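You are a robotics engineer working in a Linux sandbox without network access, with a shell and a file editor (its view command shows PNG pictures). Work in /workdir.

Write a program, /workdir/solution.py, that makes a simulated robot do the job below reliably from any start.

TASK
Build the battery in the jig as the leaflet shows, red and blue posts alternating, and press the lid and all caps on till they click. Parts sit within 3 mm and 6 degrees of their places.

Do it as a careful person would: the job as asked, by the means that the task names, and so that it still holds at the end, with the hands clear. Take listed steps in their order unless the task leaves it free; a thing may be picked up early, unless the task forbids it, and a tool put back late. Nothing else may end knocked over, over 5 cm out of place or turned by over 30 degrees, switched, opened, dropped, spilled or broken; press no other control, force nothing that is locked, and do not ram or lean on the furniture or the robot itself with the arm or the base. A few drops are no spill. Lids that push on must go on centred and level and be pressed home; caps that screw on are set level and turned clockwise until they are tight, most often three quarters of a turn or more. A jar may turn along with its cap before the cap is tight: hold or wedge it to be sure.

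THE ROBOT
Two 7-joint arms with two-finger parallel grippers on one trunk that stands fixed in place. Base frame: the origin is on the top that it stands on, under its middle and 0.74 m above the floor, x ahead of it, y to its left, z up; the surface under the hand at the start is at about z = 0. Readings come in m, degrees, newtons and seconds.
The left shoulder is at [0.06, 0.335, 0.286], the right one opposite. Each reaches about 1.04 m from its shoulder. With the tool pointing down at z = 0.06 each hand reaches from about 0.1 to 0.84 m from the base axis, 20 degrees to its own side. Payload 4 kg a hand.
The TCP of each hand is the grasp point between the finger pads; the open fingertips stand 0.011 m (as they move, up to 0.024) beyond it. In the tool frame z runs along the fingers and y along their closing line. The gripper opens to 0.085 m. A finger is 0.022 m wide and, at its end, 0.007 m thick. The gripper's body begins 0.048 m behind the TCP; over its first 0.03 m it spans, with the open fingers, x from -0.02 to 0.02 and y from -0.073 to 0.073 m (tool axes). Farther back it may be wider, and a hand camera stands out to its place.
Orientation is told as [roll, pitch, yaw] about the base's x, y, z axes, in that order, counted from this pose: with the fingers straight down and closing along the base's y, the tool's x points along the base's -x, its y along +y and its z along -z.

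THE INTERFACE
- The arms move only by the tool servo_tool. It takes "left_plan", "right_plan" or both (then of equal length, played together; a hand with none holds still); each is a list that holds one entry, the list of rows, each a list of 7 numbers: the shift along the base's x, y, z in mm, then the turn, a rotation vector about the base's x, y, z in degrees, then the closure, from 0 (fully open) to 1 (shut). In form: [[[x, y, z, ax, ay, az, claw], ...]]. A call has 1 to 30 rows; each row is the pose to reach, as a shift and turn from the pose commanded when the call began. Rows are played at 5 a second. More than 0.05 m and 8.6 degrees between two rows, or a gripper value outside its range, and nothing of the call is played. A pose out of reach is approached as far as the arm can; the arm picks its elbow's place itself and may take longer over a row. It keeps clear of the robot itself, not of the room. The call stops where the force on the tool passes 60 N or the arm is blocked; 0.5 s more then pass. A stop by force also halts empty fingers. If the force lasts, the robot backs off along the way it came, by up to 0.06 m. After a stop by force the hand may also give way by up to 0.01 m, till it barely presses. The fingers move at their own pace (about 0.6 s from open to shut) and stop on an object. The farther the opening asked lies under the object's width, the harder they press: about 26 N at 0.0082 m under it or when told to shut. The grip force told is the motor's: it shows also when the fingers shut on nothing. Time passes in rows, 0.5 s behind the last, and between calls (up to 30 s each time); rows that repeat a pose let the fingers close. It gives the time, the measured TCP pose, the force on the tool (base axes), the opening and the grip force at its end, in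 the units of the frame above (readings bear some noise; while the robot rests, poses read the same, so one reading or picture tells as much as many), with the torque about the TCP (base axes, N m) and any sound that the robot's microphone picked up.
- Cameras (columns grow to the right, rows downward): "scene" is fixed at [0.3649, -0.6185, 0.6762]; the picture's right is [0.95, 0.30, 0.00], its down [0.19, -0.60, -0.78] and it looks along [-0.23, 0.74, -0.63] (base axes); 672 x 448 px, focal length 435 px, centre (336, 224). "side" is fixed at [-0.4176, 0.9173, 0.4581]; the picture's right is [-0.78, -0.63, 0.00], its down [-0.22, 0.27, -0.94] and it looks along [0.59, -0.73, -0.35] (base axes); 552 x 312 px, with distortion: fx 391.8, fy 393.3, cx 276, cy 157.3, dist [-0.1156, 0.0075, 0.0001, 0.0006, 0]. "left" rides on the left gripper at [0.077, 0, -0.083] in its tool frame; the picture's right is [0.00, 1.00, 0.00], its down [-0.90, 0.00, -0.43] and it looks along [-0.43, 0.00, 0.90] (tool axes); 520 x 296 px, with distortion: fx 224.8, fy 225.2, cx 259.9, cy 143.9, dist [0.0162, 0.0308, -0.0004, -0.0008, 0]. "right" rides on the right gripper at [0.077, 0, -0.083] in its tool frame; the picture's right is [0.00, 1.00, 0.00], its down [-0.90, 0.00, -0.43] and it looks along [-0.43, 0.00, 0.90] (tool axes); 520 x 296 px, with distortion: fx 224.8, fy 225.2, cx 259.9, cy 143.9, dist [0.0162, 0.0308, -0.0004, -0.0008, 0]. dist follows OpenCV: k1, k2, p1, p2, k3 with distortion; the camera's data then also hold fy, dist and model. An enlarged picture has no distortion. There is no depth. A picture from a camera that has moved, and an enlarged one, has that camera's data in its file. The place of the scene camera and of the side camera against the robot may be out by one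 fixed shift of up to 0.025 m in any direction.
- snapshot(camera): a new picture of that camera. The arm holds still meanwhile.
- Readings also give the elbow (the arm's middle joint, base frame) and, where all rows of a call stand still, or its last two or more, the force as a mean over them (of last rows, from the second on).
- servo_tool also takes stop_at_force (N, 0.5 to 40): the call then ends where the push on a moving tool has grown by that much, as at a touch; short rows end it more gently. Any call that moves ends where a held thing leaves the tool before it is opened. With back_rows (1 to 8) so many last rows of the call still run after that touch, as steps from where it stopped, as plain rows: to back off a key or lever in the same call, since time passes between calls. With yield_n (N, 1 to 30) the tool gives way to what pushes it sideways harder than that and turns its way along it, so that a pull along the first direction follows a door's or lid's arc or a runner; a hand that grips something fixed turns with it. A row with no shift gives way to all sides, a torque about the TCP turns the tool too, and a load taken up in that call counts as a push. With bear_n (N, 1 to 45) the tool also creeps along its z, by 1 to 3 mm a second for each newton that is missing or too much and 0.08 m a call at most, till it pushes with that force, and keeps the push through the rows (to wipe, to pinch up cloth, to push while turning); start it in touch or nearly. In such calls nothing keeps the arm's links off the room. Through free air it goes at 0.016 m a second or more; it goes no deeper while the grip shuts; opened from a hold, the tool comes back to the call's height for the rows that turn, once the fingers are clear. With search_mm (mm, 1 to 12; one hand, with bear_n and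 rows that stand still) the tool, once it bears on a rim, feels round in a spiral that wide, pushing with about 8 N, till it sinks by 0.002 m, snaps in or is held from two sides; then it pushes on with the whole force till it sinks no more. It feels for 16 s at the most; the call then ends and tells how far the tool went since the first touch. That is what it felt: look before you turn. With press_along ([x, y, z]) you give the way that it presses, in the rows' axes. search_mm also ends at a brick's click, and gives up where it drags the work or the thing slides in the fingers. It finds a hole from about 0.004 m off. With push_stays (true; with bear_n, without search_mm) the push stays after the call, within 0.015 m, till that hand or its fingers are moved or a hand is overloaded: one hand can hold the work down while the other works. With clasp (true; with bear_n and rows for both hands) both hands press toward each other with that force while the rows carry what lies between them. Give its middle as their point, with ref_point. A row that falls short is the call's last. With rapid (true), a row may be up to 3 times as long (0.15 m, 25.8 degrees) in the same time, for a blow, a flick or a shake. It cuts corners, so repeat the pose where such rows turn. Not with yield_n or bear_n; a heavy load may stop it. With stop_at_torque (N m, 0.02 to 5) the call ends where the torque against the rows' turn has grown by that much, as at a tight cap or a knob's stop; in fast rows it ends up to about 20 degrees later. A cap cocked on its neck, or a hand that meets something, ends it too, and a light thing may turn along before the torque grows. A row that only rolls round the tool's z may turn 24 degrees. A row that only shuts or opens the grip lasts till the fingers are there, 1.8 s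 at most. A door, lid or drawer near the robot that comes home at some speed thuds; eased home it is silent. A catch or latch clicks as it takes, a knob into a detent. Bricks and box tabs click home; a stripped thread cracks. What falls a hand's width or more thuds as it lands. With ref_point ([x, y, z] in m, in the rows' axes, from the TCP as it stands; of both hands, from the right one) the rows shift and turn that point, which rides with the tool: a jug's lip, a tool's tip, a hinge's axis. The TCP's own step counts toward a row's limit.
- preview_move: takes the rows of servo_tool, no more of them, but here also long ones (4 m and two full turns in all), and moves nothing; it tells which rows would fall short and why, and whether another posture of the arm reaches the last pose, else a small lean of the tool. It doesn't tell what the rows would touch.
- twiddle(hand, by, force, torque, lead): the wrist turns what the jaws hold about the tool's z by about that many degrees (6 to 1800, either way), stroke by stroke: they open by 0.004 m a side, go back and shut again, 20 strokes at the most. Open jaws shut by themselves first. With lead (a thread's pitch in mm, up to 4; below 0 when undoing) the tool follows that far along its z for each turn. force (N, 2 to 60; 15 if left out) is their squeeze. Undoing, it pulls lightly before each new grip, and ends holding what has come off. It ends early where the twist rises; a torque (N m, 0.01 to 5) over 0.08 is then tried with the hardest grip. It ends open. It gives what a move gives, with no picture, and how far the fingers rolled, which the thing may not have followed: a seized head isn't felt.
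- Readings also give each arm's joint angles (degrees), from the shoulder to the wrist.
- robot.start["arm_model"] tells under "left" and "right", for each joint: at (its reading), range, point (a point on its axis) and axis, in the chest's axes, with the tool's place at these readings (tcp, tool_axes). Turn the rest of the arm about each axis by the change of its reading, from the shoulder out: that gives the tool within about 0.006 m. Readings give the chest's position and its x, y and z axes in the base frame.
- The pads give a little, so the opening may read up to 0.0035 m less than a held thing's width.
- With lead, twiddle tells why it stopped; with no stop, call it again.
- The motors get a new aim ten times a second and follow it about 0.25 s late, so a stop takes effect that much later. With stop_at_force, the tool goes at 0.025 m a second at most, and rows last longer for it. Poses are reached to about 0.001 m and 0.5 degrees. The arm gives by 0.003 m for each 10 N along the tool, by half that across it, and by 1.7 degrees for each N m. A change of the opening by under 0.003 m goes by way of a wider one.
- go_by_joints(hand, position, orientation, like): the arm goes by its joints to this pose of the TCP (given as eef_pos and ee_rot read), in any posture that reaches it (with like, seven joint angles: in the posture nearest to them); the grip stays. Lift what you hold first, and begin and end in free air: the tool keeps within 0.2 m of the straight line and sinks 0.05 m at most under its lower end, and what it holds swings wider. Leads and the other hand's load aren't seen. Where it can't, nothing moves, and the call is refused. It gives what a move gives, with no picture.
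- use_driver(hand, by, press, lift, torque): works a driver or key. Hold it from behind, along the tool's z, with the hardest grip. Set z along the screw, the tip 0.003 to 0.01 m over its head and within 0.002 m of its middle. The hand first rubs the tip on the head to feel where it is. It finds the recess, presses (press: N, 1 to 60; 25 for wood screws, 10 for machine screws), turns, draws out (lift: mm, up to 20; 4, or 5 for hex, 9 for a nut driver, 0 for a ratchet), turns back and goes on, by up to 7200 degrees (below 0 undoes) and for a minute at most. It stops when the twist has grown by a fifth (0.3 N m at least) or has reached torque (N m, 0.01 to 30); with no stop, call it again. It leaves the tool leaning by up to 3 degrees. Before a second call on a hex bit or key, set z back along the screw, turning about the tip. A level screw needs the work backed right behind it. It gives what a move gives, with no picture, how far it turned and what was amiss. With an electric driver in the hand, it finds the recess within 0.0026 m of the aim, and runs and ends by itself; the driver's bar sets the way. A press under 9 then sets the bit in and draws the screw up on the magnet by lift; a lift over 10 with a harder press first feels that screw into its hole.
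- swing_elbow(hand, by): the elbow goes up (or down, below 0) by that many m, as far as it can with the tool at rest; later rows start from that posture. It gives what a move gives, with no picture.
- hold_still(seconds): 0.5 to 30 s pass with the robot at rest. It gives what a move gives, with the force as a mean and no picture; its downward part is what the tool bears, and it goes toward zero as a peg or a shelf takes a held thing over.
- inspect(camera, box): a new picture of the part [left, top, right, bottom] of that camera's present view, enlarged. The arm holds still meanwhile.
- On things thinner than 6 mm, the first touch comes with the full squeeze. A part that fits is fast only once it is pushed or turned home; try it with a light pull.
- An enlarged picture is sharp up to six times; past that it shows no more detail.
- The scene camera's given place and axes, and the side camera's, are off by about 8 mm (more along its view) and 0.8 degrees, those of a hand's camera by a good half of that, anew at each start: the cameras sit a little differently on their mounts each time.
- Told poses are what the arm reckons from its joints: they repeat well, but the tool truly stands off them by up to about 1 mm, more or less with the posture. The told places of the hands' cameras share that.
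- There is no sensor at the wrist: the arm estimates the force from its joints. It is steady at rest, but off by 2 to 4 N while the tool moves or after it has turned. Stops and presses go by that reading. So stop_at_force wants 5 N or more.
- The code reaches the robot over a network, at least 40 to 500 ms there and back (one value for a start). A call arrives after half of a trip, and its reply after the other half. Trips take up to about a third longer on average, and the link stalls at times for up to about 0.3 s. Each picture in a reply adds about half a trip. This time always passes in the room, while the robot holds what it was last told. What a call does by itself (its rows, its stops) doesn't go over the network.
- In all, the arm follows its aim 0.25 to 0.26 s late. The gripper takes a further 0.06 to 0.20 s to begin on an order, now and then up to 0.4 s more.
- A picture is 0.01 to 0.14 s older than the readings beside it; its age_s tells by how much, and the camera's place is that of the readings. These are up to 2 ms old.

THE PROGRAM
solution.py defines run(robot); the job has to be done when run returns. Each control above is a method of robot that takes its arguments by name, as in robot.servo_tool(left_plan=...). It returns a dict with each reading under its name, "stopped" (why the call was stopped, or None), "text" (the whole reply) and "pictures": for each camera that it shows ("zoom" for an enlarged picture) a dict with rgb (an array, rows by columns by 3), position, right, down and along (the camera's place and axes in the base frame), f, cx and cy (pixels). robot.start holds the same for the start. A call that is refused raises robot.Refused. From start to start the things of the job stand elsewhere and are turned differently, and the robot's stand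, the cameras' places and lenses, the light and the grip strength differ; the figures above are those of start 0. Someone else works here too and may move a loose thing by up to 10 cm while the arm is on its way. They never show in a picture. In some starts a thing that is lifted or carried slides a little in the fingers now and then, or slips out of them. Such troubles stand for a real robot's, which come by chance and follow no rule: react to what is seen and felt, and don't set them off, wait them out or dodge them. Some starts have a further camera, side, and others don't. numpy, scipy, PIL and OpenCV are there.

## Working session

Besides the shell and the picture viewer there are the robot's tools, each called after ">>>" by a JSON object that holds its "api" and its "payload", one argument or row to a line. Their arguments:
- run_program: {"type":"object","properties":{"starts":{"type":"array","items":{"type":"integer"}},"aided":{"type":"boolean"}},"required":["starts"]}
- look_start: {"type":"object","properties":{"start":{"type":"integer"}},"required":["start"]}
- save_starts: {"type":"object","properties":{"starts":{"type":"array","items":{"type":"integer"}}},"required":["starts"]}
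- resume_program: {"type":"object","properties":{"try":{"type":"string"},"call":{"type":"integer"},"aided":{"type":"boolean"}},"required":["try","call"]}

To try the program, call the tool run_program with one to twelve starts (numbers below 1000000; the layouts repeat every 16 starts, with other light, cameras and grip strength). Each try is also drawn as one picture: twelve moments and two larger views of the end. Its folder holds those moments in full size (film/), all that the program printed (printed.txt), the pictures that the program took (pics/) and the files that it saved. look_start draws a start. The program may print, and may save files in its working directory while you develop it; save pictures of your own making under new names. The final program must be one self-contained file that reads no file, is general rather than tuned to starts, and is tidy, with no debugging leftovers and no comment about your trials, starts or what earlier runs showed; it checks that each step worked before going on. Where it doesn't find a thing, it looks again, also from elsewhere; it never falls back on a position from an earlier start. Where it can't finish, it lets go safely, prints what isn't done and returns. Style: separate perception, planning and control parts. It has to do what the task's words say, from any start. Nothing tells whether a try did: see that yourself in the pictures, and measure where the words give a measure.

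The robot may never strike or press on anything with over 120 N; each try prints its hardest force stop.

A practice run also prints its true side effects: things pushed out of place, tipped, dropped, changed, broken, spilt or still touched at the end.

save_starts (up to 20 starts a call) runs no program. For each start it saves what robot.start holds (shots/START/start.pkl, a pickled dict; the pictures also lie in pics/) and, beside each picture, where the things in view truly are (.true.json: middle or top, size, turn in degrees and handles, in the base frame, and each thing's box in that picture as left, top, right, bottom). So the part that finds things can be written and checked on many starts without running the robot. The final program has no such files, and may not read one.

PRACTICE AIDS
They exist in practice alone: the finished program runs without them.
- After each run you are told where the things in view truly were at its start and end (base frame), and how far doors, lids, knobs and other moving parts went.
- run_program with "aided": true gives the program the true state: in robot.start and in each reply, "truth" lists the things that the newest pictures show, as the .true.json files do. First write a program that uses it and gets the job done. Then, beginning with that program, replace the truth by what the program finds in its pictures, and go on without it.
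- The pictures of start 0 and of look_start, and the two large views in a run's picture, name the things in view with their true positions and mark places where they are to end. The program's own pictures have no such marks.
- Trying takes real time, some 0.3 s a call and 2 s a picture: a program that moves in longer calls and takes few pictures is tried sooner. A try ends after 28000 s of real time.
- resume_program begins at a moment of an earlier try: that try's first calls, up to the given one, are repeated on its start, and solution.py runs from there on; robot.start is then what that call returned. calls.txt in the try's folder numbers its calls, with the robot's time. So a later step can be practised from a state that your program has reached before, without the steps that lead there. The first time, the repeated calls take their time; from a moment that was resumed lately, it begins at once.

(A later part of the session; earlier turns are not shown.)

```bash
cd /workdir && awk '/DONE vent cap of cell 4/,0' runs/040_start143/log.txt | grep -E "TROUBLE| add |take|put|refit|lower|left the" | cut -c1-175 | head -48
```

```text
1182s #506 take right vent cap [80.0 -584.6 17.8 yaw -85.9 tilt 13.4] w 18 lean 25 in tool [-9.2  0.  25.1]
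1188s #508   refit  vent cap sup 0.98 [80.0 -584.3 17.8 yaw -85.9 tilt 13.3] moved [-0.   0.2 -0.1] [1.6 2.1 0.4] 
1188s #508 take right vent cap [80.0 -584.3 17.8 yaw -74.3 tilt 13.3] w 18 lean 26 in tool [-9.2  0.  25.1]
1190s #510   refit  vent cap sup 1.00 [80.4 -584.2 17.7 yaw -74.3 tilt 13.4] moved [ 0.4  0.1 -0. ] [-1.9 -2.3 -0.5] 
1190s #510 take right vent cap [80.4 -584.2 17.7 yaw -87.3 tilt 13.4] w 18 lean 25 in tool [-9.2  0.  25.1]
1193s #512   refit  vent cap sup 0.96 [79.6 -584.5 17.7 yaw -87.3 tilt 13.3] moved [-0.8 -0.3 -0.1] [1.8 2.4 0.5] 
1193s #512 take right vent cap [79.6 -584.5 17.7 yaw -74.0 tilt 13.3] w 18 lean 26 in tool [-9.2 -0.  25.1]
1196s #514   refit  vent cap sup 1.00 [80.0 -584.2 17.7 yaw -74.1 tilt 13.4] moved [ 0.4  0.3 -0. ] [-1.9 -2.3 -0.5] 
1218s #518 __init__ TROUBLE a vent cap has been slid out of a corner 
1239s #531 add vent cap [37.7 -591.0 11.0 yaw 137.7 tilt 180.0] 
1239s #531 take left vent cap [144.9 -416.7 13.5 yaw -89.6 tilt 149.8] w 18 lean 36 in tool [-4.1  0.  21. ]
1268s #537   refit  vent cap sup 0.80 [143.9 -416.8 13.6 yaw -89.6 tilt 149.8] moved [-1.  -0.1  0.1] [ 1.2 -1.3  2.2] 
1277s #540 put left bench [300.0 -0.6 13.0 yaw 0.0 tilt 90.0] lean 30
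1283s #542   refit held vent cap sup 0.83 [298.6 -4.8 48.9 yaw 10.1 tilt 84.2] moved [-1.3 -3.6  2. ] [-0.  -5.9 -0.3] 
1290s #544 lower off [ 0.2 -0.1 -1.4] 
1293s #547   refit  vent cap sup 0.92 [304.7 -3.4 12.0 yaw 89.5 tilt 89.9] moved [ 4.7 -2.8  0.4] [ 0.2 -0.1  0.5] 
1293s #547 take right vent cap [304.7 -3.4 12.0 yaw 89.5 tilt 90.0] w 18 lean 15 in tool [-12.3   0.   21.9]
1318s #554   refit  vent cap sup 0.76 [305.6 4.9 11.9 yaw 90.3 tilt 89.9] moved [ 0.9  8.3 -0.1] [-0.2  0.1 -0.8] 
1318s #554 take right vent cap [305.6 4.9 11.9 yaw 90.3 tilt 90.0] w 18 lean 15 in tool [-12.3   0.   21.9]
1321s #556   refit  vent cap sup 0.83 [305.4 4.8 11.9 yaw 90.3 tilt 89.9] moved [-0.1 -0.1 -0.1] [-0.   0.1 -0. ] 
1330s #559 put right seat [205.4 -236.2 113.4 yaw 105.0 tilt 0.0] lean 75
1357s #565   refit held vent cap sup 0.92 [204.6 -233.9 146.6 yaw 104.9 tilt 0.7] moved [-1.   1.8 -1.3] [-0.   0.7 -0. ] 
1357s #566   refit  lid sup 0.92 [198.2 -197.0 75.3 yaw 0.2 tilt 0.0] moved [-1.2  2.3  1.7] [ 0.2  0.  -0.1] 
1376s #569   reply [0.2043, -0.2535, 0.1431] F [-0.5, 0.2, -0.2] w 0.0 the right tool went since the first touch: [-0.0058, -0.001, -0.0063] | heard: pop | stopped in row 3 (r
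1378s #570 __init__ TROUBLE a vent cap has slipped out of the fingers 
1519s #639 take right vent cap [37.7 -591.0 11.0 yaw 137.7 tilt 180.0] w 18 lean 65 in tool [-3.9  0.  18.8]
1542s #643   refit  vent cap sup 0.99 [37.8 -590.5 11.2 yaw 137.7 tilt 179.9] moved [0.1 0.5 0.2] [ 0.  -0.1  0. ] 
1550s #646 put right bench [100.0 -720.6 13.0 yaw 90.0 tilt 90.0] lean 25
1556s #648   refit held vent cap sup 0.89 [99.2 -719.7 46.4 yaw 89.9 tilt 89.5] moved [-0.7  0.5  0.2] [ 0.1 -0.4  0.1] 
1562s #650 lower off [ 0.7 -0.4 -1.8] 
1565s #653   refit  vent cap sup 0.93 [100.8 -721.0 9.1 yaw -179.7 tilt 89.9] moved [ 0.8 -0.4  0.1] [-0.1 -0.1 -0.3] 
1565s #653 take right vent cap [100.8 -721.0 9.0 yaw -179.7 tilt 90.0] w 18 lean 15 in tool [-12.3   0.   21.9]
1576s #657   refit  vent cap sup 0.96 [100.6 -720.9 8.9 yaw -179.9 tilt 89.9] moved [-0.2  0.1 -0.1] [0.1 0.1 0.3] 
1584s #660 put right seat [205.4 -236.2 113.4 yaw 105.0 tilt 0.0] lean 75
1592s #663   refit held vent cap sup 0.92 [204.0 -236.6 148.2 yaw 104.9 tilt 0.7] moved [-1.3 -0.2  0.4] [ 0.1 -0.4  0.2] 
1592s #664   refit  lid sup 0.92 [197.9 -196.8 75.2 yaw 0.2 tilt 0.0] moved [-1.6  2.5  1.6] [ 0.1  0.  -0. ] 
1602s #667 lower off [ 0.6 -2.3  4.4] 
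1608s #671   refit  vent cap sup 0.82 [204.4 -238.3 121.0 yaw 105.2 tilt 0.1] moved [ 0.4 -4.6 -0. ] [ 0.  -0.   0.1] 
1639s #680   refit  vent cap sup 0.60 NONE moved [0. 0. 0.] [0. 0. 0.] 
1639s #680 __init__ TROUBLE a vent cap is not where it was 
1671s #697 add vent cap [204.4 -235.9 125.1 yaw 110.6 tilt 0.0] 
1799s #767 take left vent cap [204.4 -235.9 125.1 yaw 110.6 tilt 0.0] w 18 lean 0 in tool [ 0.   0.  25.2]
1818s #773   refit  vent cap sup 1.00 [203.1 -239.3 125.0 yaw 110.6 tilt 0.1] moved [-1.3 -3.3 -0.1] [-0.  -0.1 -0. ] 
1826s #776 put left seat [205.4 -236.2 113.4 yaw 120.0 tilt 0.0] lean 0
1828s #778   refit held vent cap sup 0.86 [203.1 -236.0 145.4 yaw 119.9 tilt 0.5] moved [-1.4  0.7 -1.6] [ 0.1 -0.5 -0. ] 
1828s #779   refit  lid sup 0.55 NONE moved [0. 0. 0.] [0. 0. 0.] 
1843s #781 __init__ TROUBLE the part came down on something 
1845s #782 put left seat [205.4 -236.2 113.4 yaw 150.0 tilt 0.0] lean 1
```

```bash
cd /workdir && awk '/DONE vent cap of cell 6/,0' runs/040_start146/log.txt | grep -E "TROUBLE| add |take|put|refit|find_small" | cut -c1-175 | head -24; python3 - <<'E'
import cv2,numpy as np
a=cv2.imread('runs/040_start143/film.png')[600:]; b=cv2.imread('runs/040_start146/film.png')[600:]
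cv2.imwrite('tmp_ends.png',np.vstack([a,b]))
E
```

```text
1752s #669 take left red terminal cap [212.8 -325.7 8.5 yaw -69.8 tilt 0.0] w 19 lean 15 in tool [ 0.4 -0.  19.2]
1761s #672   refit  red terminal cap sup 0.00 NONE moved [0. 0. 0.] [0. 0. 0.] 
1761s #672 __init__ TROUBLE a red terminal cap is not where it was 
```

```bash
cd /workdir; ls; ls runs | tail -15; wc -l src/*
```

```text
build.py
dev
pics
runs
shots
solution.py
src
start0
tmp_ends.png
039_start132
039_start133
039_start134
040_start135
040_start136
040_start137
040_start138
040_start139
040_start140
040_start141
040_start142
040_start143
040_start144
040_start145
040_start146
   286 src/a_geometry.py
   317 src/b_models.py
   519 src/c_perception.py
   419 src/d_planning.py
   278 src/e_control.py
   441 src/f_job.py
  2260 total
```

View /workdir/tmp_ends.png

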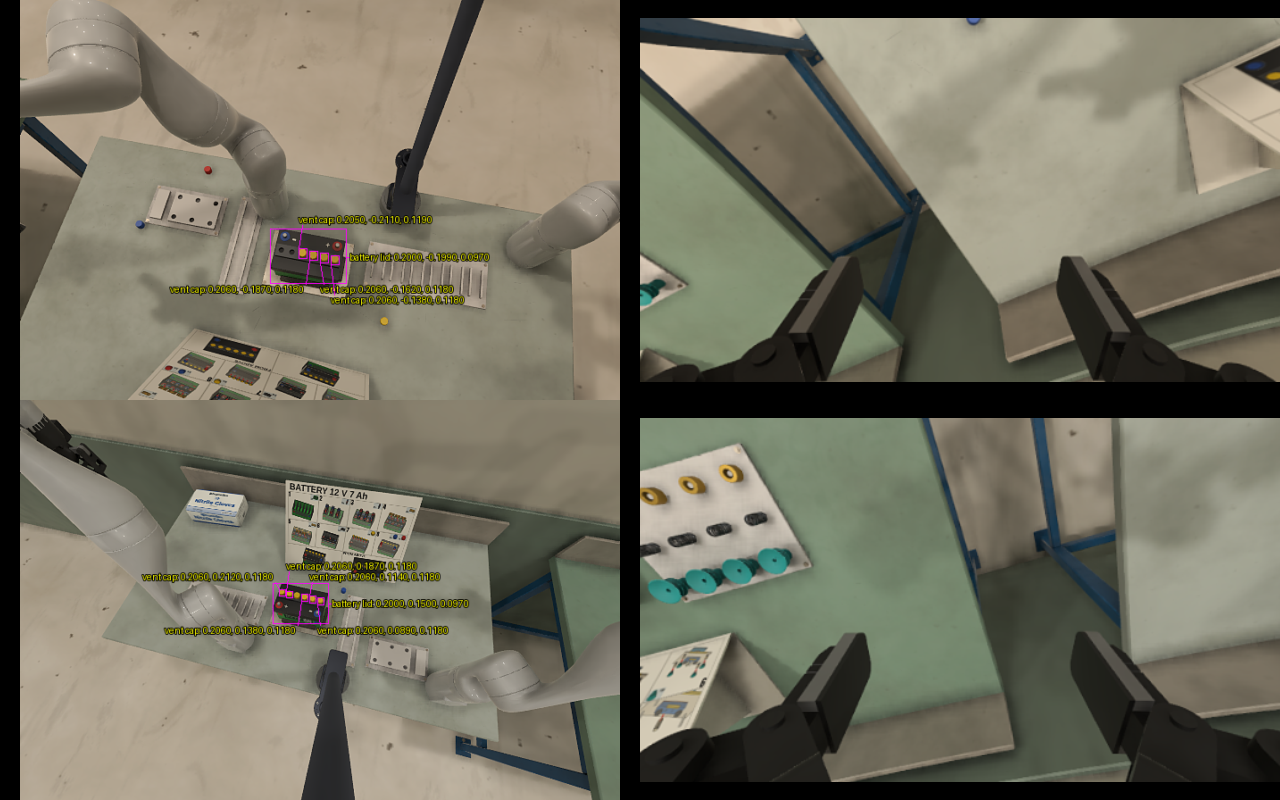

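```bash
cd /workdir; cat src/f_job.py
```

```text
# ======================================================================================================
# The job
# ======================================================================================================

class Hopeless(Exception):
    """The job cannot be carried on."""


class Scout:
    """Finds the things on the bench with the hands' cameras."""

    ARCS = (0.34, 0.42, 0.28, 0.5)

    def __init__(self, pilot, bench):
        self.pilot, self.bench = pilot, bench
        self.missing = []

    def sweep(self, radius):
        """Wide views from an arc round each arm's base."""
        views = []
        for arm in self.pilot.arms:
            roll = -120 * np.sign(arm.posture[5])
            tools = arm.chain.hovering(np.arange(-84, 109, 24) * arm.chain.outward, radius, Pilot.HIGH, 25, roll)
            for tool in tools[self.pilot.space(arm).clearance(tools, OPEN_HAND, 0.02) > 0.01]:
                if self.pilot.reach_viewpoint(arm, tool):
                    views.append(self.pilot.look(arm))
        return views

    def study(self, targets):
        """Takes enlarged views of each target from several sides."""
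        pilot, failures = self.pilot, 0
        while failures < 4 and (wanting := [target for target in targets if len(target.views) < target.wanted]):
            offers = []
            for arm in pilot.arms:
                boxes = np.concatenate([self.bench.boxes(), pilot.other(arm).body()])
                value, tool, shown = best_viewpoint(pilot.space(arm), arm.camera, wanting, boxes)
                offers.append((value * (1 if arm is pilot.busy else 0.3), arm, tool, shown))
            value, arm, tool, shown = max(offers, key=lambda offer: offer[0])
            if not shown:
                return
            if pilot.reach_viewpoint(arm, tool):
                for target in shown:
                    target.views.append(pilot.look(arm, target.point, target.radius))
            else:
                failures += 1

    def calibrate(self, case, views):
        """Finds where the case is and, from that, how the cameras are turned. Tells whether all views agree."""
        for reach in (8 * MM, 3 * MM):
            pose = level(case.pose[:3, 3] * [1, 1, 0], heading(case.pose))
            found = fit(CASE.shape, pose, views, np.concatenate([MAST, placed(pose, JIG)]), reach, ON_BENCH,
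                        cameras=[arm.camera for arm in self.pilot.arms])
            case.pose = found.pose
        return found.support > 0.6

    def get_bearings(self):
        """Sweeps till the cameras are set right and agree on the case. Gives the case and the views."""
        views = []
        for radius in self.ARCS:
            views += self.sweep(radius)
            if all([set_up_camera([view for view in views if view.camera is arm.camera], arm.width)
                    for arm in self.pilot.arms]):
                case = Thing(CASE, find_case(views).pose)
                if self.calibrate(case, views):
                    return self.bench.add(CASE, case.pose), views
        raise Hopeless('the case is not to be seen')

    def survey(self):
        """Finds the fixtures and the parts."""
        bench, (case, views) = self.bench, self.get_bearings()
        self.add_marked(views)
        self.add_trays(case, views)
        rims = [Target(apply(case.pose, [0, 0, 0.08]), 0.1, camera=arm.camera) for arm in self.pilot.arms]
        leads = self.new_leads(views, [])
        self.study(leads + rims)
        views += [view for target in rims for view in target.views]
        self.calibrate(case, views)
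        case.pose = label_to_front(case.pose, views, MAST)
        for part in bench.loose(*LARGE_PARTS):
            part.pose = settled(part.kind, fit(part.kind.shape, part.pose, views, bench.screens(part), 5 * MM).pose)
        self.add_rack()
        self.follow_up(leads)
        self.collect(views, leads)

    def add_new(self, kind, pose):
        """Adds a thing of a kind that is lacking, unless it is known already."""
        middle = apply(pose, kind.shape.middle)
        if self.bench.lacks(kind) and all(norm(other.middle - middle) > 8 * MM for other in self.bench.all(kind)):
            self.bench.add(kind, settled(kind, pose))

    def add_marked(self, views):
        """Adds the things with a red and a blue mark, if need be also from among the colours on the leaflet."""
        bench = self.bench
        for kind in (LEAFLET, *LARGE_PARTS):
            for ignored in ([], *zip(bench.all(LEAFLET))):
                if bench.lacks(kind):
                    for found in find_marked(kind, views, bench.in_sight(*ignored), bench.boxes()):
                        self.add_new(kind, found.pose)

    def add_trays(self, case, views):
        for kind in (CAP_TRAY, LINK_TRAY):
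            found = find_tray(kind, views, case.pose, self.bench.boxes())
            if found.support > 0.25:
                self.bench.add(kind, found.pose)

    def add_rack(self):
        """The rack is under the groups that stand upright and, with their neighbours, above the bench."""
        upright = [group for group in self.bench.all(GROUP) if angle_between(group.pose[:3, 2], UP) < 10]
        for group in upright:
            if np.mean([other.pose[2, 3] for other in upright if distance(other.pose, group.pose) < 0.055]) > 2 * MM:
                slot = self.bench.add(RACK_SLOT, level(group.pose[:3, 3] * [1, 1, 0], heading(group.pose)))
                group.pose = slot.pose @ shift(z=RACK_FLOOR * MM)

    def new_leads(self, views, examined):
        """The likeliest spots for the lacking parts, as targets to study."""
        bench, leads = self.bench, []
        for tint, (kinds, radius) in itertools.product([*HUES, *SHADES], ((LARGE_PARTS, 0.1), (SMALL_PARTS, 0.035))):
            kinds = [kind for kind in kinds if tint in kind.marks]
            if lacking := sum(kind.count - len(bench.all(kind)) for kind in kinds):
                done = [lead for lead in examined + leads if lead.kinds == kinds]
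                rated = [(spot.votes - 5 * away, spot) for spot in find_spots(views, tint, bench.in_sight(), 0.9)
                         if (away := min(norm(thing.middle - spot.point) for thing in bench.things)) < 0.5
                         and all(norm(lead.point - spot.point) > radius / 3 for lead in done)]
                leads += [Target(spot.point, radius, spot=spot, kinds=kinds)
                          for _, spot in sorted(rated, key=lambda pair: -pair[0])[:lacking]]
        return leads

    def follow_up(self, leads):
        """Adds the parts that show in the close views of the leads."""
        for lead in leads:
            if any(map(self.bench.lacks, lead.kinds)):
                find, needed = (find_small, 0.6) if lead.kinds[0] in SMALL_PARTS else (find_large, 0.66)
                kind, found = find(lead.kinds, lead.spot, lead.views, self.bench)
                if found.support > needed:
                    self.add_new(kind, found.pose)

    def track_leaflet(self, views):
        """Finds the leaflet anew, as it stands loose and may have been shifted."""
        for leaflet in self.bench.all(LEAFLET):
            x, y, yaw = np.mgrid[-2:3, -1:2, -2:3].reshape(3, -1)
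            nearby, screens = leaflet.pose @ shift(0.02 * x, 0.02 * y) @ turn('z', 5 * yaw), self.bench.boxes(leaflet)
            stayed = best_fit(LEAFLET.shape, [leaflet.pose], views, screens, 2 * MM, freedom=ON_BENCH)
            shifted = best_fit(LEAFLET.shape, nearby, views, screens, 0.015, freedom=ON_BENCH)
            if shifted.support > max(stayed.support + 0.2, 0.66):
                leaflet.pose = settled(LEAFLET, shifted.pose)

    def collect(self, views, examined=()):
        """Adds the lacking parts that show in some wide views."""
        self.track_leaflet(views)
        self.add_marked(views)
        examined = list(examined)
        for _ in range(3):
            leads = self.new_leads(views, examined)
            self.study(leads)
            self.follow_up(leads)
            examined += leads

    def forget(self, part):
        self.bench.things.remove(part)
        self.missing.append(part)

    def look_for(self, part):
        """Looks round the place where a part was lost, then at that very place, then all over the bench."""
        bench, kind, point = self.bench, part.kind, part.middle
        low, high = bounds(bench.boxes())
        under = ((low < point + 0.01) & (high > point - 0.01))[:, :2].all(1) & (high[:, 2] < 0.14)
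        target = Target(np.r_[point[:2], high[under, 2].max(initial=0)], 0.15)
        self.study([target])
        self.collect(target.views)
        if bench.lacks(kind) and target.views:
            found = fit(kind.shape, part.pose, target.views, bench.boxes(), 5 * MM, backdrop=bench.backdrop(kind))
            if found.support > 0.75:
                self.add_new(kind, found.pose)
        if bench.lacks(kind):
            self.collect(self.sweep(self.ARCS[0]))

    def search(self, kind):
        """Looks for the parts that were lost, and all over the bench while none of this kind is known."""
        while self.missing:
            self.look_for(self.missing.pop())
        for radius in np.roll(self.ARCS, -1):
            if not self.bench.loose(kind):
                self.collect(self.sweep(radius))
        if not self.bench.loose(kind):
            raise Hopeless(f'no {kind.name} is to be seen')

    def refit(self, arm, thing, likely, freedom, about=None, possible=()):
        """A thing's pose in one picture from where the hand is, if it shows near a likely or a possible one."""
        shape, bench = thing.kind.shape, self.bench
        view = self.pilot.look(arm, thing.middle, shape.radius + 0.012)
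        backdrop = np.concatenate([bench.backdrop(thing.kind, thing), placed(arm.tool, arm.hand()[:len(FINGERS)])])
        pose, needed = None, 0.6
        for poses in (likely, possible):
            if len(poses) and needed < 0.83:
                found = best_fit(shape, poses, [view], bench.screens(thing), 5 * MM, 8, backdrop, freedom=freedom,
                                 about=about)
                if found.support > needed:
                    pose = without_spin(found.pose, thing.pose) if thing.kind.round else found.pose
                needed = max(found.support + 0.08, 0.64)
        return pose

    def check(self, arm, part, *other_poses):
        """Makes sure that a part lies before the hand about as believed."""
        x, y = np.mgrid[-8:9:4, -8:9:4].reshape(2, -1) * MM
        pose = self.refit(arm, part, [part.pose, *other_poses], spread(6, 6, 0.3, 0.3, 0.3, 10),
                          possible=shift(x, y) @ part.pose)
        if pose is None:
            raise Lost(part, 'is not where it was')
        part.pose = settled(part.kind, pose)

    def check_hold(self, arm):
        """Finds how the part lies in the fingers; it may have slid or turned between them."""
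        part, pinch = arm.load, arm.tool @ shift(z=fingertip(arm.width) - 4 * MM)
        x, z, swung, twisted = np.c_[np.mgrid[-8:9:4, -8:9:4, -60:61:10, 0:1].reshape(4, -1),
                                     np.mgrid[-4:5:4, -4:5:4, -10:11:10, -18:19:6].reshape(4, -1)]
        slid = pinch @ shift(x * MM, 0, z * MM) @ turn('y', swung) @ inverse(pinch) @ part.pose @ turn('z', twisted)
        pose = self.refit(arm, part, [part.pose], spread(2, 1, 2, 1.5, 8, 1.5), pinch, slid)
        if pose is not None:
            part.pose, arm.hold = pose, inverse(arm.tool) @ pose
        return pose is not None

    def check_base(self, arm, base):
        """Tells the motion by which the case or the lid seems off its believed pose, as this arm now stands."""
        pose = self.refit(arm, base, [base.pose], spread(3, 3, 0.5, 0.05, 0.05, 2))
        return np.eye(4) if pose is None else pose @ inverse(base.pose)


class Fitter:
    """Brings a part to one seat."""

    STEPS = 30
    EASY, AWKWARD = 8.0, 16.0

    def __init__(self, pilot, scout, bench, seat):
        self.pilot, self.scout, self.bench, self.seat = pilot, scout, bench, seat
        self.kind, self.place = seat.kind, bench.place_of(seat)
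        self.detours = None
        self.clicks, self.pressings, self.fumbles, self.doubts = pilot.clicks, 0, 0, 0

    def fill(self):
        if not any(self.attempt(self.advance) for _ in range(self.STEPS)):
            raise Hopeless(f'the {self.seat.name} does not go in')

    def attempt(self, step, *arguments):
        try:
            return step(*arguments)
        except (Trouble, self.pilot.robot.Refused) as trouble:
            print(f'{self.seat.name}: {trouble}')
            self.detours = None
            if isinstance(trouble, Lost):
                self.scout.forget(trouble.part)

    def advance(self):
        """Takes the next step towards filling the seat, by how things now stand. Tells whether it is filled."""
        for arm in self.pilot.arms:
            if arm.load:
                return self.deliver(arm)
        self.scout.search(self.kind)
        part = min(self.bench.loose(self.kind), key=lambda part: distance(part.pose, self.place))
        if self.kind.press and part.within(self.place, 6 * MM, self.kind.rise - 4 * MM, 15):
            self.pressings += 1
            self.secure(part)
            filled = self.pilot.clicks > self.clicks or self.pressings > 2 and part.within(self.place)
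        else:
            filled = part.within(self.place)
        if filled:
            part.seat = self.seat
        return filled or self.fetch()

    def ways(self, detours, *without):
        """The ways straight to the seat, or also those by a new grip on the bench."""
        spaces = self.pilot.spaces(*without)
        if not detours:
            return Ways(self.kind, [self.place], spaces)
        if not self.detours:
            self.detours = Ways(self.kind, [self.place, *resting_poses(self.kind, self.bench, spaces)], spaces)
        return self.detours

    def fetch(self):
        """Picks up a part that lies loose on the battery, or else the one that is easiest to bring to the seat."""
        parts = self.bench.loose(self.kind)
        astray = [part for part in parts if self.bench.on_battery(part)]
        for detours, step, good in ((False, 15, self.EASY), (True, 15, self.AWKWARD), (True, 5, np.inf)):
            ways = self.ways(detours, *astray)
            move = min((best_move(self.pilot.spaces(part), part, grips_for(self.kind, step), ways.onward)
                        for part in astray or parts), key=lambda move: move.cost)
            if move.cost < good:
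                self.fumbles += 1
                if self.fumbles % 5 == 0:
                    self.drag(move.part)
                return self.take(self.pilot.arms[move.arm], move.part, move.tool, move.width)
        self.drag((astray or parts)[0])
        raise Hopeless(f'no hand gets at a {self.kind.name}')

    def drag(self, part):
        """Slides a part out of a corner where the fingers cannot close on it, if there is a way."""
        move, slide = best_drag(self.pilot.spaces(part), part)
        if move.cost == np.inf:
            return
        arm = self.pilot.arms[move.arm]
        arm.opening = 0.0
        with self.pilot.visit(arm, move.tool, move.tool @ BACK):
            arm.feel(move.tool, then_down=0.012)
            pressing = moved(arm.tool, -3 * MM * UP)
            arm.feel(pressing, moved(pressing, slide), force=20.0)
        arm.shunned.append(move.tool)
        arm.feel(arm.tool @ BACK)
        raise Lost(part, 'has been slid out of a corner')

    def take(self, arm, part, tool, width):
        grip, space = inverse(part.pose) @ tool, self.pilot.space(arm, part)
        arm.opening = wide = width + 2 * finger_spare(space, tool, width)
        with self.pilot.visit(arm, tool, tool @ BACK):
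            ends_show = self.kind is LID and grip[2, 2] < 0
            self.scout.check(arm, part, *[part.pose @ turn('z', 180)] if ends_show else [])
            planned, tool = tool, part.pose @ grip
            if not slight_change(space, planned, tool, width):
                return
            arm.feel(tool @ shift(z=-0.025), tool)
            if distance(arm.tool, tool) > 2.5 * MM:
                raise Trouble('the fingers met something on their way to the part')
            arm.set_fingers(0.0)
            if abs((found := arm.width) - width) > 3.5 * MM:
                arm.set_fingers(wide)
                raise Lost(part, 'has gone') if found < EMPTY else Trouble('the fingers did not close as planned')
            arm.load, arm.hold = part, inverse(arm.tool) @ part.pose
            if arm.feel(moved(tool, free_lift(space, tool, arm.hand(), part) * UP), force=20.0):
                arm.let_go(wide)
                raise Trouble('the part does not come up')
        self.fumbles = self.doubts = 0

    def deliver(self, arm):
        """Takes the held part to the seat, or to the bench for a new grip."""
        for detours, good in ((False, self.EASY), (True, np.inf)):
            offers = self.ways(detours).places(self.pilot.space(arm), arm.hold, arm.width)
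            cost, k, tool = min(offers[self.doubts >= 3:], default=(np.inf, 0, None))
            if cost < good and self.doubts < 6:
                return self.put(arm, tool, None if k else self.bench.all(self.seat.base)[0])
        raise Lost(self.pilot.set_aside(arm), 'was held badly and has been set down')

    def put(self, arm, tool, base):
        """Sets the held part into the seat on its base, or on the bench if no base is given."""
        part, goal, space = arm.load, tool @ arm.hold, self.pilot.space(arm)
        with self.pilot.visit(arm, tool, moved(tool, (self.kind.rise + HOVER) * UP)):
            self.doubts += 1
            if not self.scout.check_hold(arm) and base:
                raise Trouble('the part does not show in the fingers as it should')
            seeming = self.scout.check_base(arm, base) if base else np.eye(4)
            planned, tool = tool, seeming @ goal @ inverse(arm.hold)
            if not slight_change(space, planned, tool, arm.width):
                return
            self.lower(arm, tool, base)
            if base and self.kind.press and self.pilot.clicks <= self.clicks:
                arm.push(self.kind.press)
            arm.let_go(arm.width + 2 * np.clip(finger_spare(space, arm.tool, arm.width), 2.5 * MM, 4.5 * MM))
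            part.pose = settled(self.kind, moved(seeming @ goal, (part.pose[2, 3] - goal[2, 3]) * UP))
            arm.glide(arm.tool @ BACK)
        self.scout.check(arm, part, seeming @ goal)
        part.pose = inverse(seeming) @ part.pose

    def lower(self, arm, tool, base):
        """Lowers the held part till it bears, and makes sure that it has entered its seat."""
        rise = self.kind.rise
        if not arm.feel(moved(tool, (rise + HOVER / 2) * UP), moved(tool, rise * UP)):
            arm.feel(moved(tool, (rise - 2 * MM) * UP), moved(tool, 3 * MM * UP), then_down=0.012)
        if base and arm.tool[2, 3] - tool[2, 3] > 8 * MM:
            arm.feel_round(10.0)
        if arm.tool[2, 3] - tool[2, 3] > 8 * MM:
            raise Trouble('the part came down on something')

    def secure(self, part):
        """Presses the part, and the earlier ones that may have come loose under it, while a click is missing."""
        earlier = [other for other in self.bench.things if other.seat and other.kind.press]
        parts = [part] + sorted(earlier, key=lambda other: other.kind is not LID)
        for harder, other in itertools.product((2, 10, 2), parts):
            if self.pilot.clicks < len(parts):
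                self.press(other, other.kind.press + harder * min(self.pressings, 2))

    def press(self, part, force):
        """Presses a part home with the shut fingertips, if a hand gets at it."""
        move = best_press(self.pilot.spaces(part), part)
        if move.cost == np.inf:
            return
        arm = self.pilot.arms[move.arm]
        arm.opening = 0.0
        with self.pilot.visit(arm, move.tool, move.tool @ BACK):
            arm.feel(moved(move.tool, 3 * MM * UP), then_down=0.015)
            arm.push(force)
            part.pose = moved(part.pose, (arm.tool[2, 3] - move.tool[2, 3] + MM) * UP)
            arm.glide(move.tool @ BACK)
        self.scout.check(arm, part, level(part.pose[:3, 3], heading(part.pose)))


def restore_leaflet(pilot, scout, leaflet, home):
    """Slides the leaflet back towards its first pose if falling parts have shifted it far."""
    for _ in range(3):
        target = Target(apply(leaflet.pose, [0, 0, 0.06]), 0.25)
        scout.study([target])
        scout.track_leaflet(target.views)
        if norm(leaflet.middle - apply(home, LEAFLET.shape.middle)) < 0.035 and turn_between(leaflet.pose, home) < 20:
            return
        spaces, goal = pilot.spaces(leaflet), between(leaflet.pose, home, np.array([0.7]))
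        move = best_move(spaces, leaflet, grips_for(LEAFLET, 5), Ways(LEAFLET, goal, spaces).onward)
        if move.cost == np.inf:
            break
        arm = pilot.arms[move.arm]
        arm.opening = wide = 0.03
        with contextlib.suppress(Trouble), pilot.visit(arm, move.tool, move.tool @ BACK):
            if not arm.feel(move.tool):
                arm.set_fingers(0.0)
                with contextlib.suppress(Trouble):
                    arm.feel(goal[0] @ inverse(leaflet.pose) @ move.tool, force=15.0)
                leaflet.pose = arm.tool @ inverse(move.tool) @ leaflet.pose
                arm.set_fingers(wide)
            arm.glide(arm.tool @ BACK)
    print('The leaflet may be out of its place.')


def run(robot):
    bench, steps = Bench(), leaflet_steps()
    pilot = Pilot(robot, bench)
    scout = Scout(pilot, bench)
    try:
        pilot.get_ready()
        scout.survey()
        homes = [(leaflet, leaflet.pose) for leaflet in bench.all(LEAFLET)]
        for _ in range(2 * len(steps)):
            if empty := bench.empty(steps):
                Fitter(pilot, scout, bench, empty[0]).fill()
        for leaflet, home in homes:
            restore_leaflet(pilot, scout, leaflet, home)
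    except Exception as reason:
        print(f'Stopped: {reason}.')
    pilot.withdraw()
    silent = sum(seat.kind.press > 0 for seat in steps) - pilot.clicks
    if empty := bench.empty(steps):
        print(f'Not done: {", ".join(seat.name for seat in empty)}.')
    elif silent > 0:
        print(f'Not done: all parts are in place, but {silent} of the lid and caps gave no lasting click.')
    else:
        print('The battery is built.')
```

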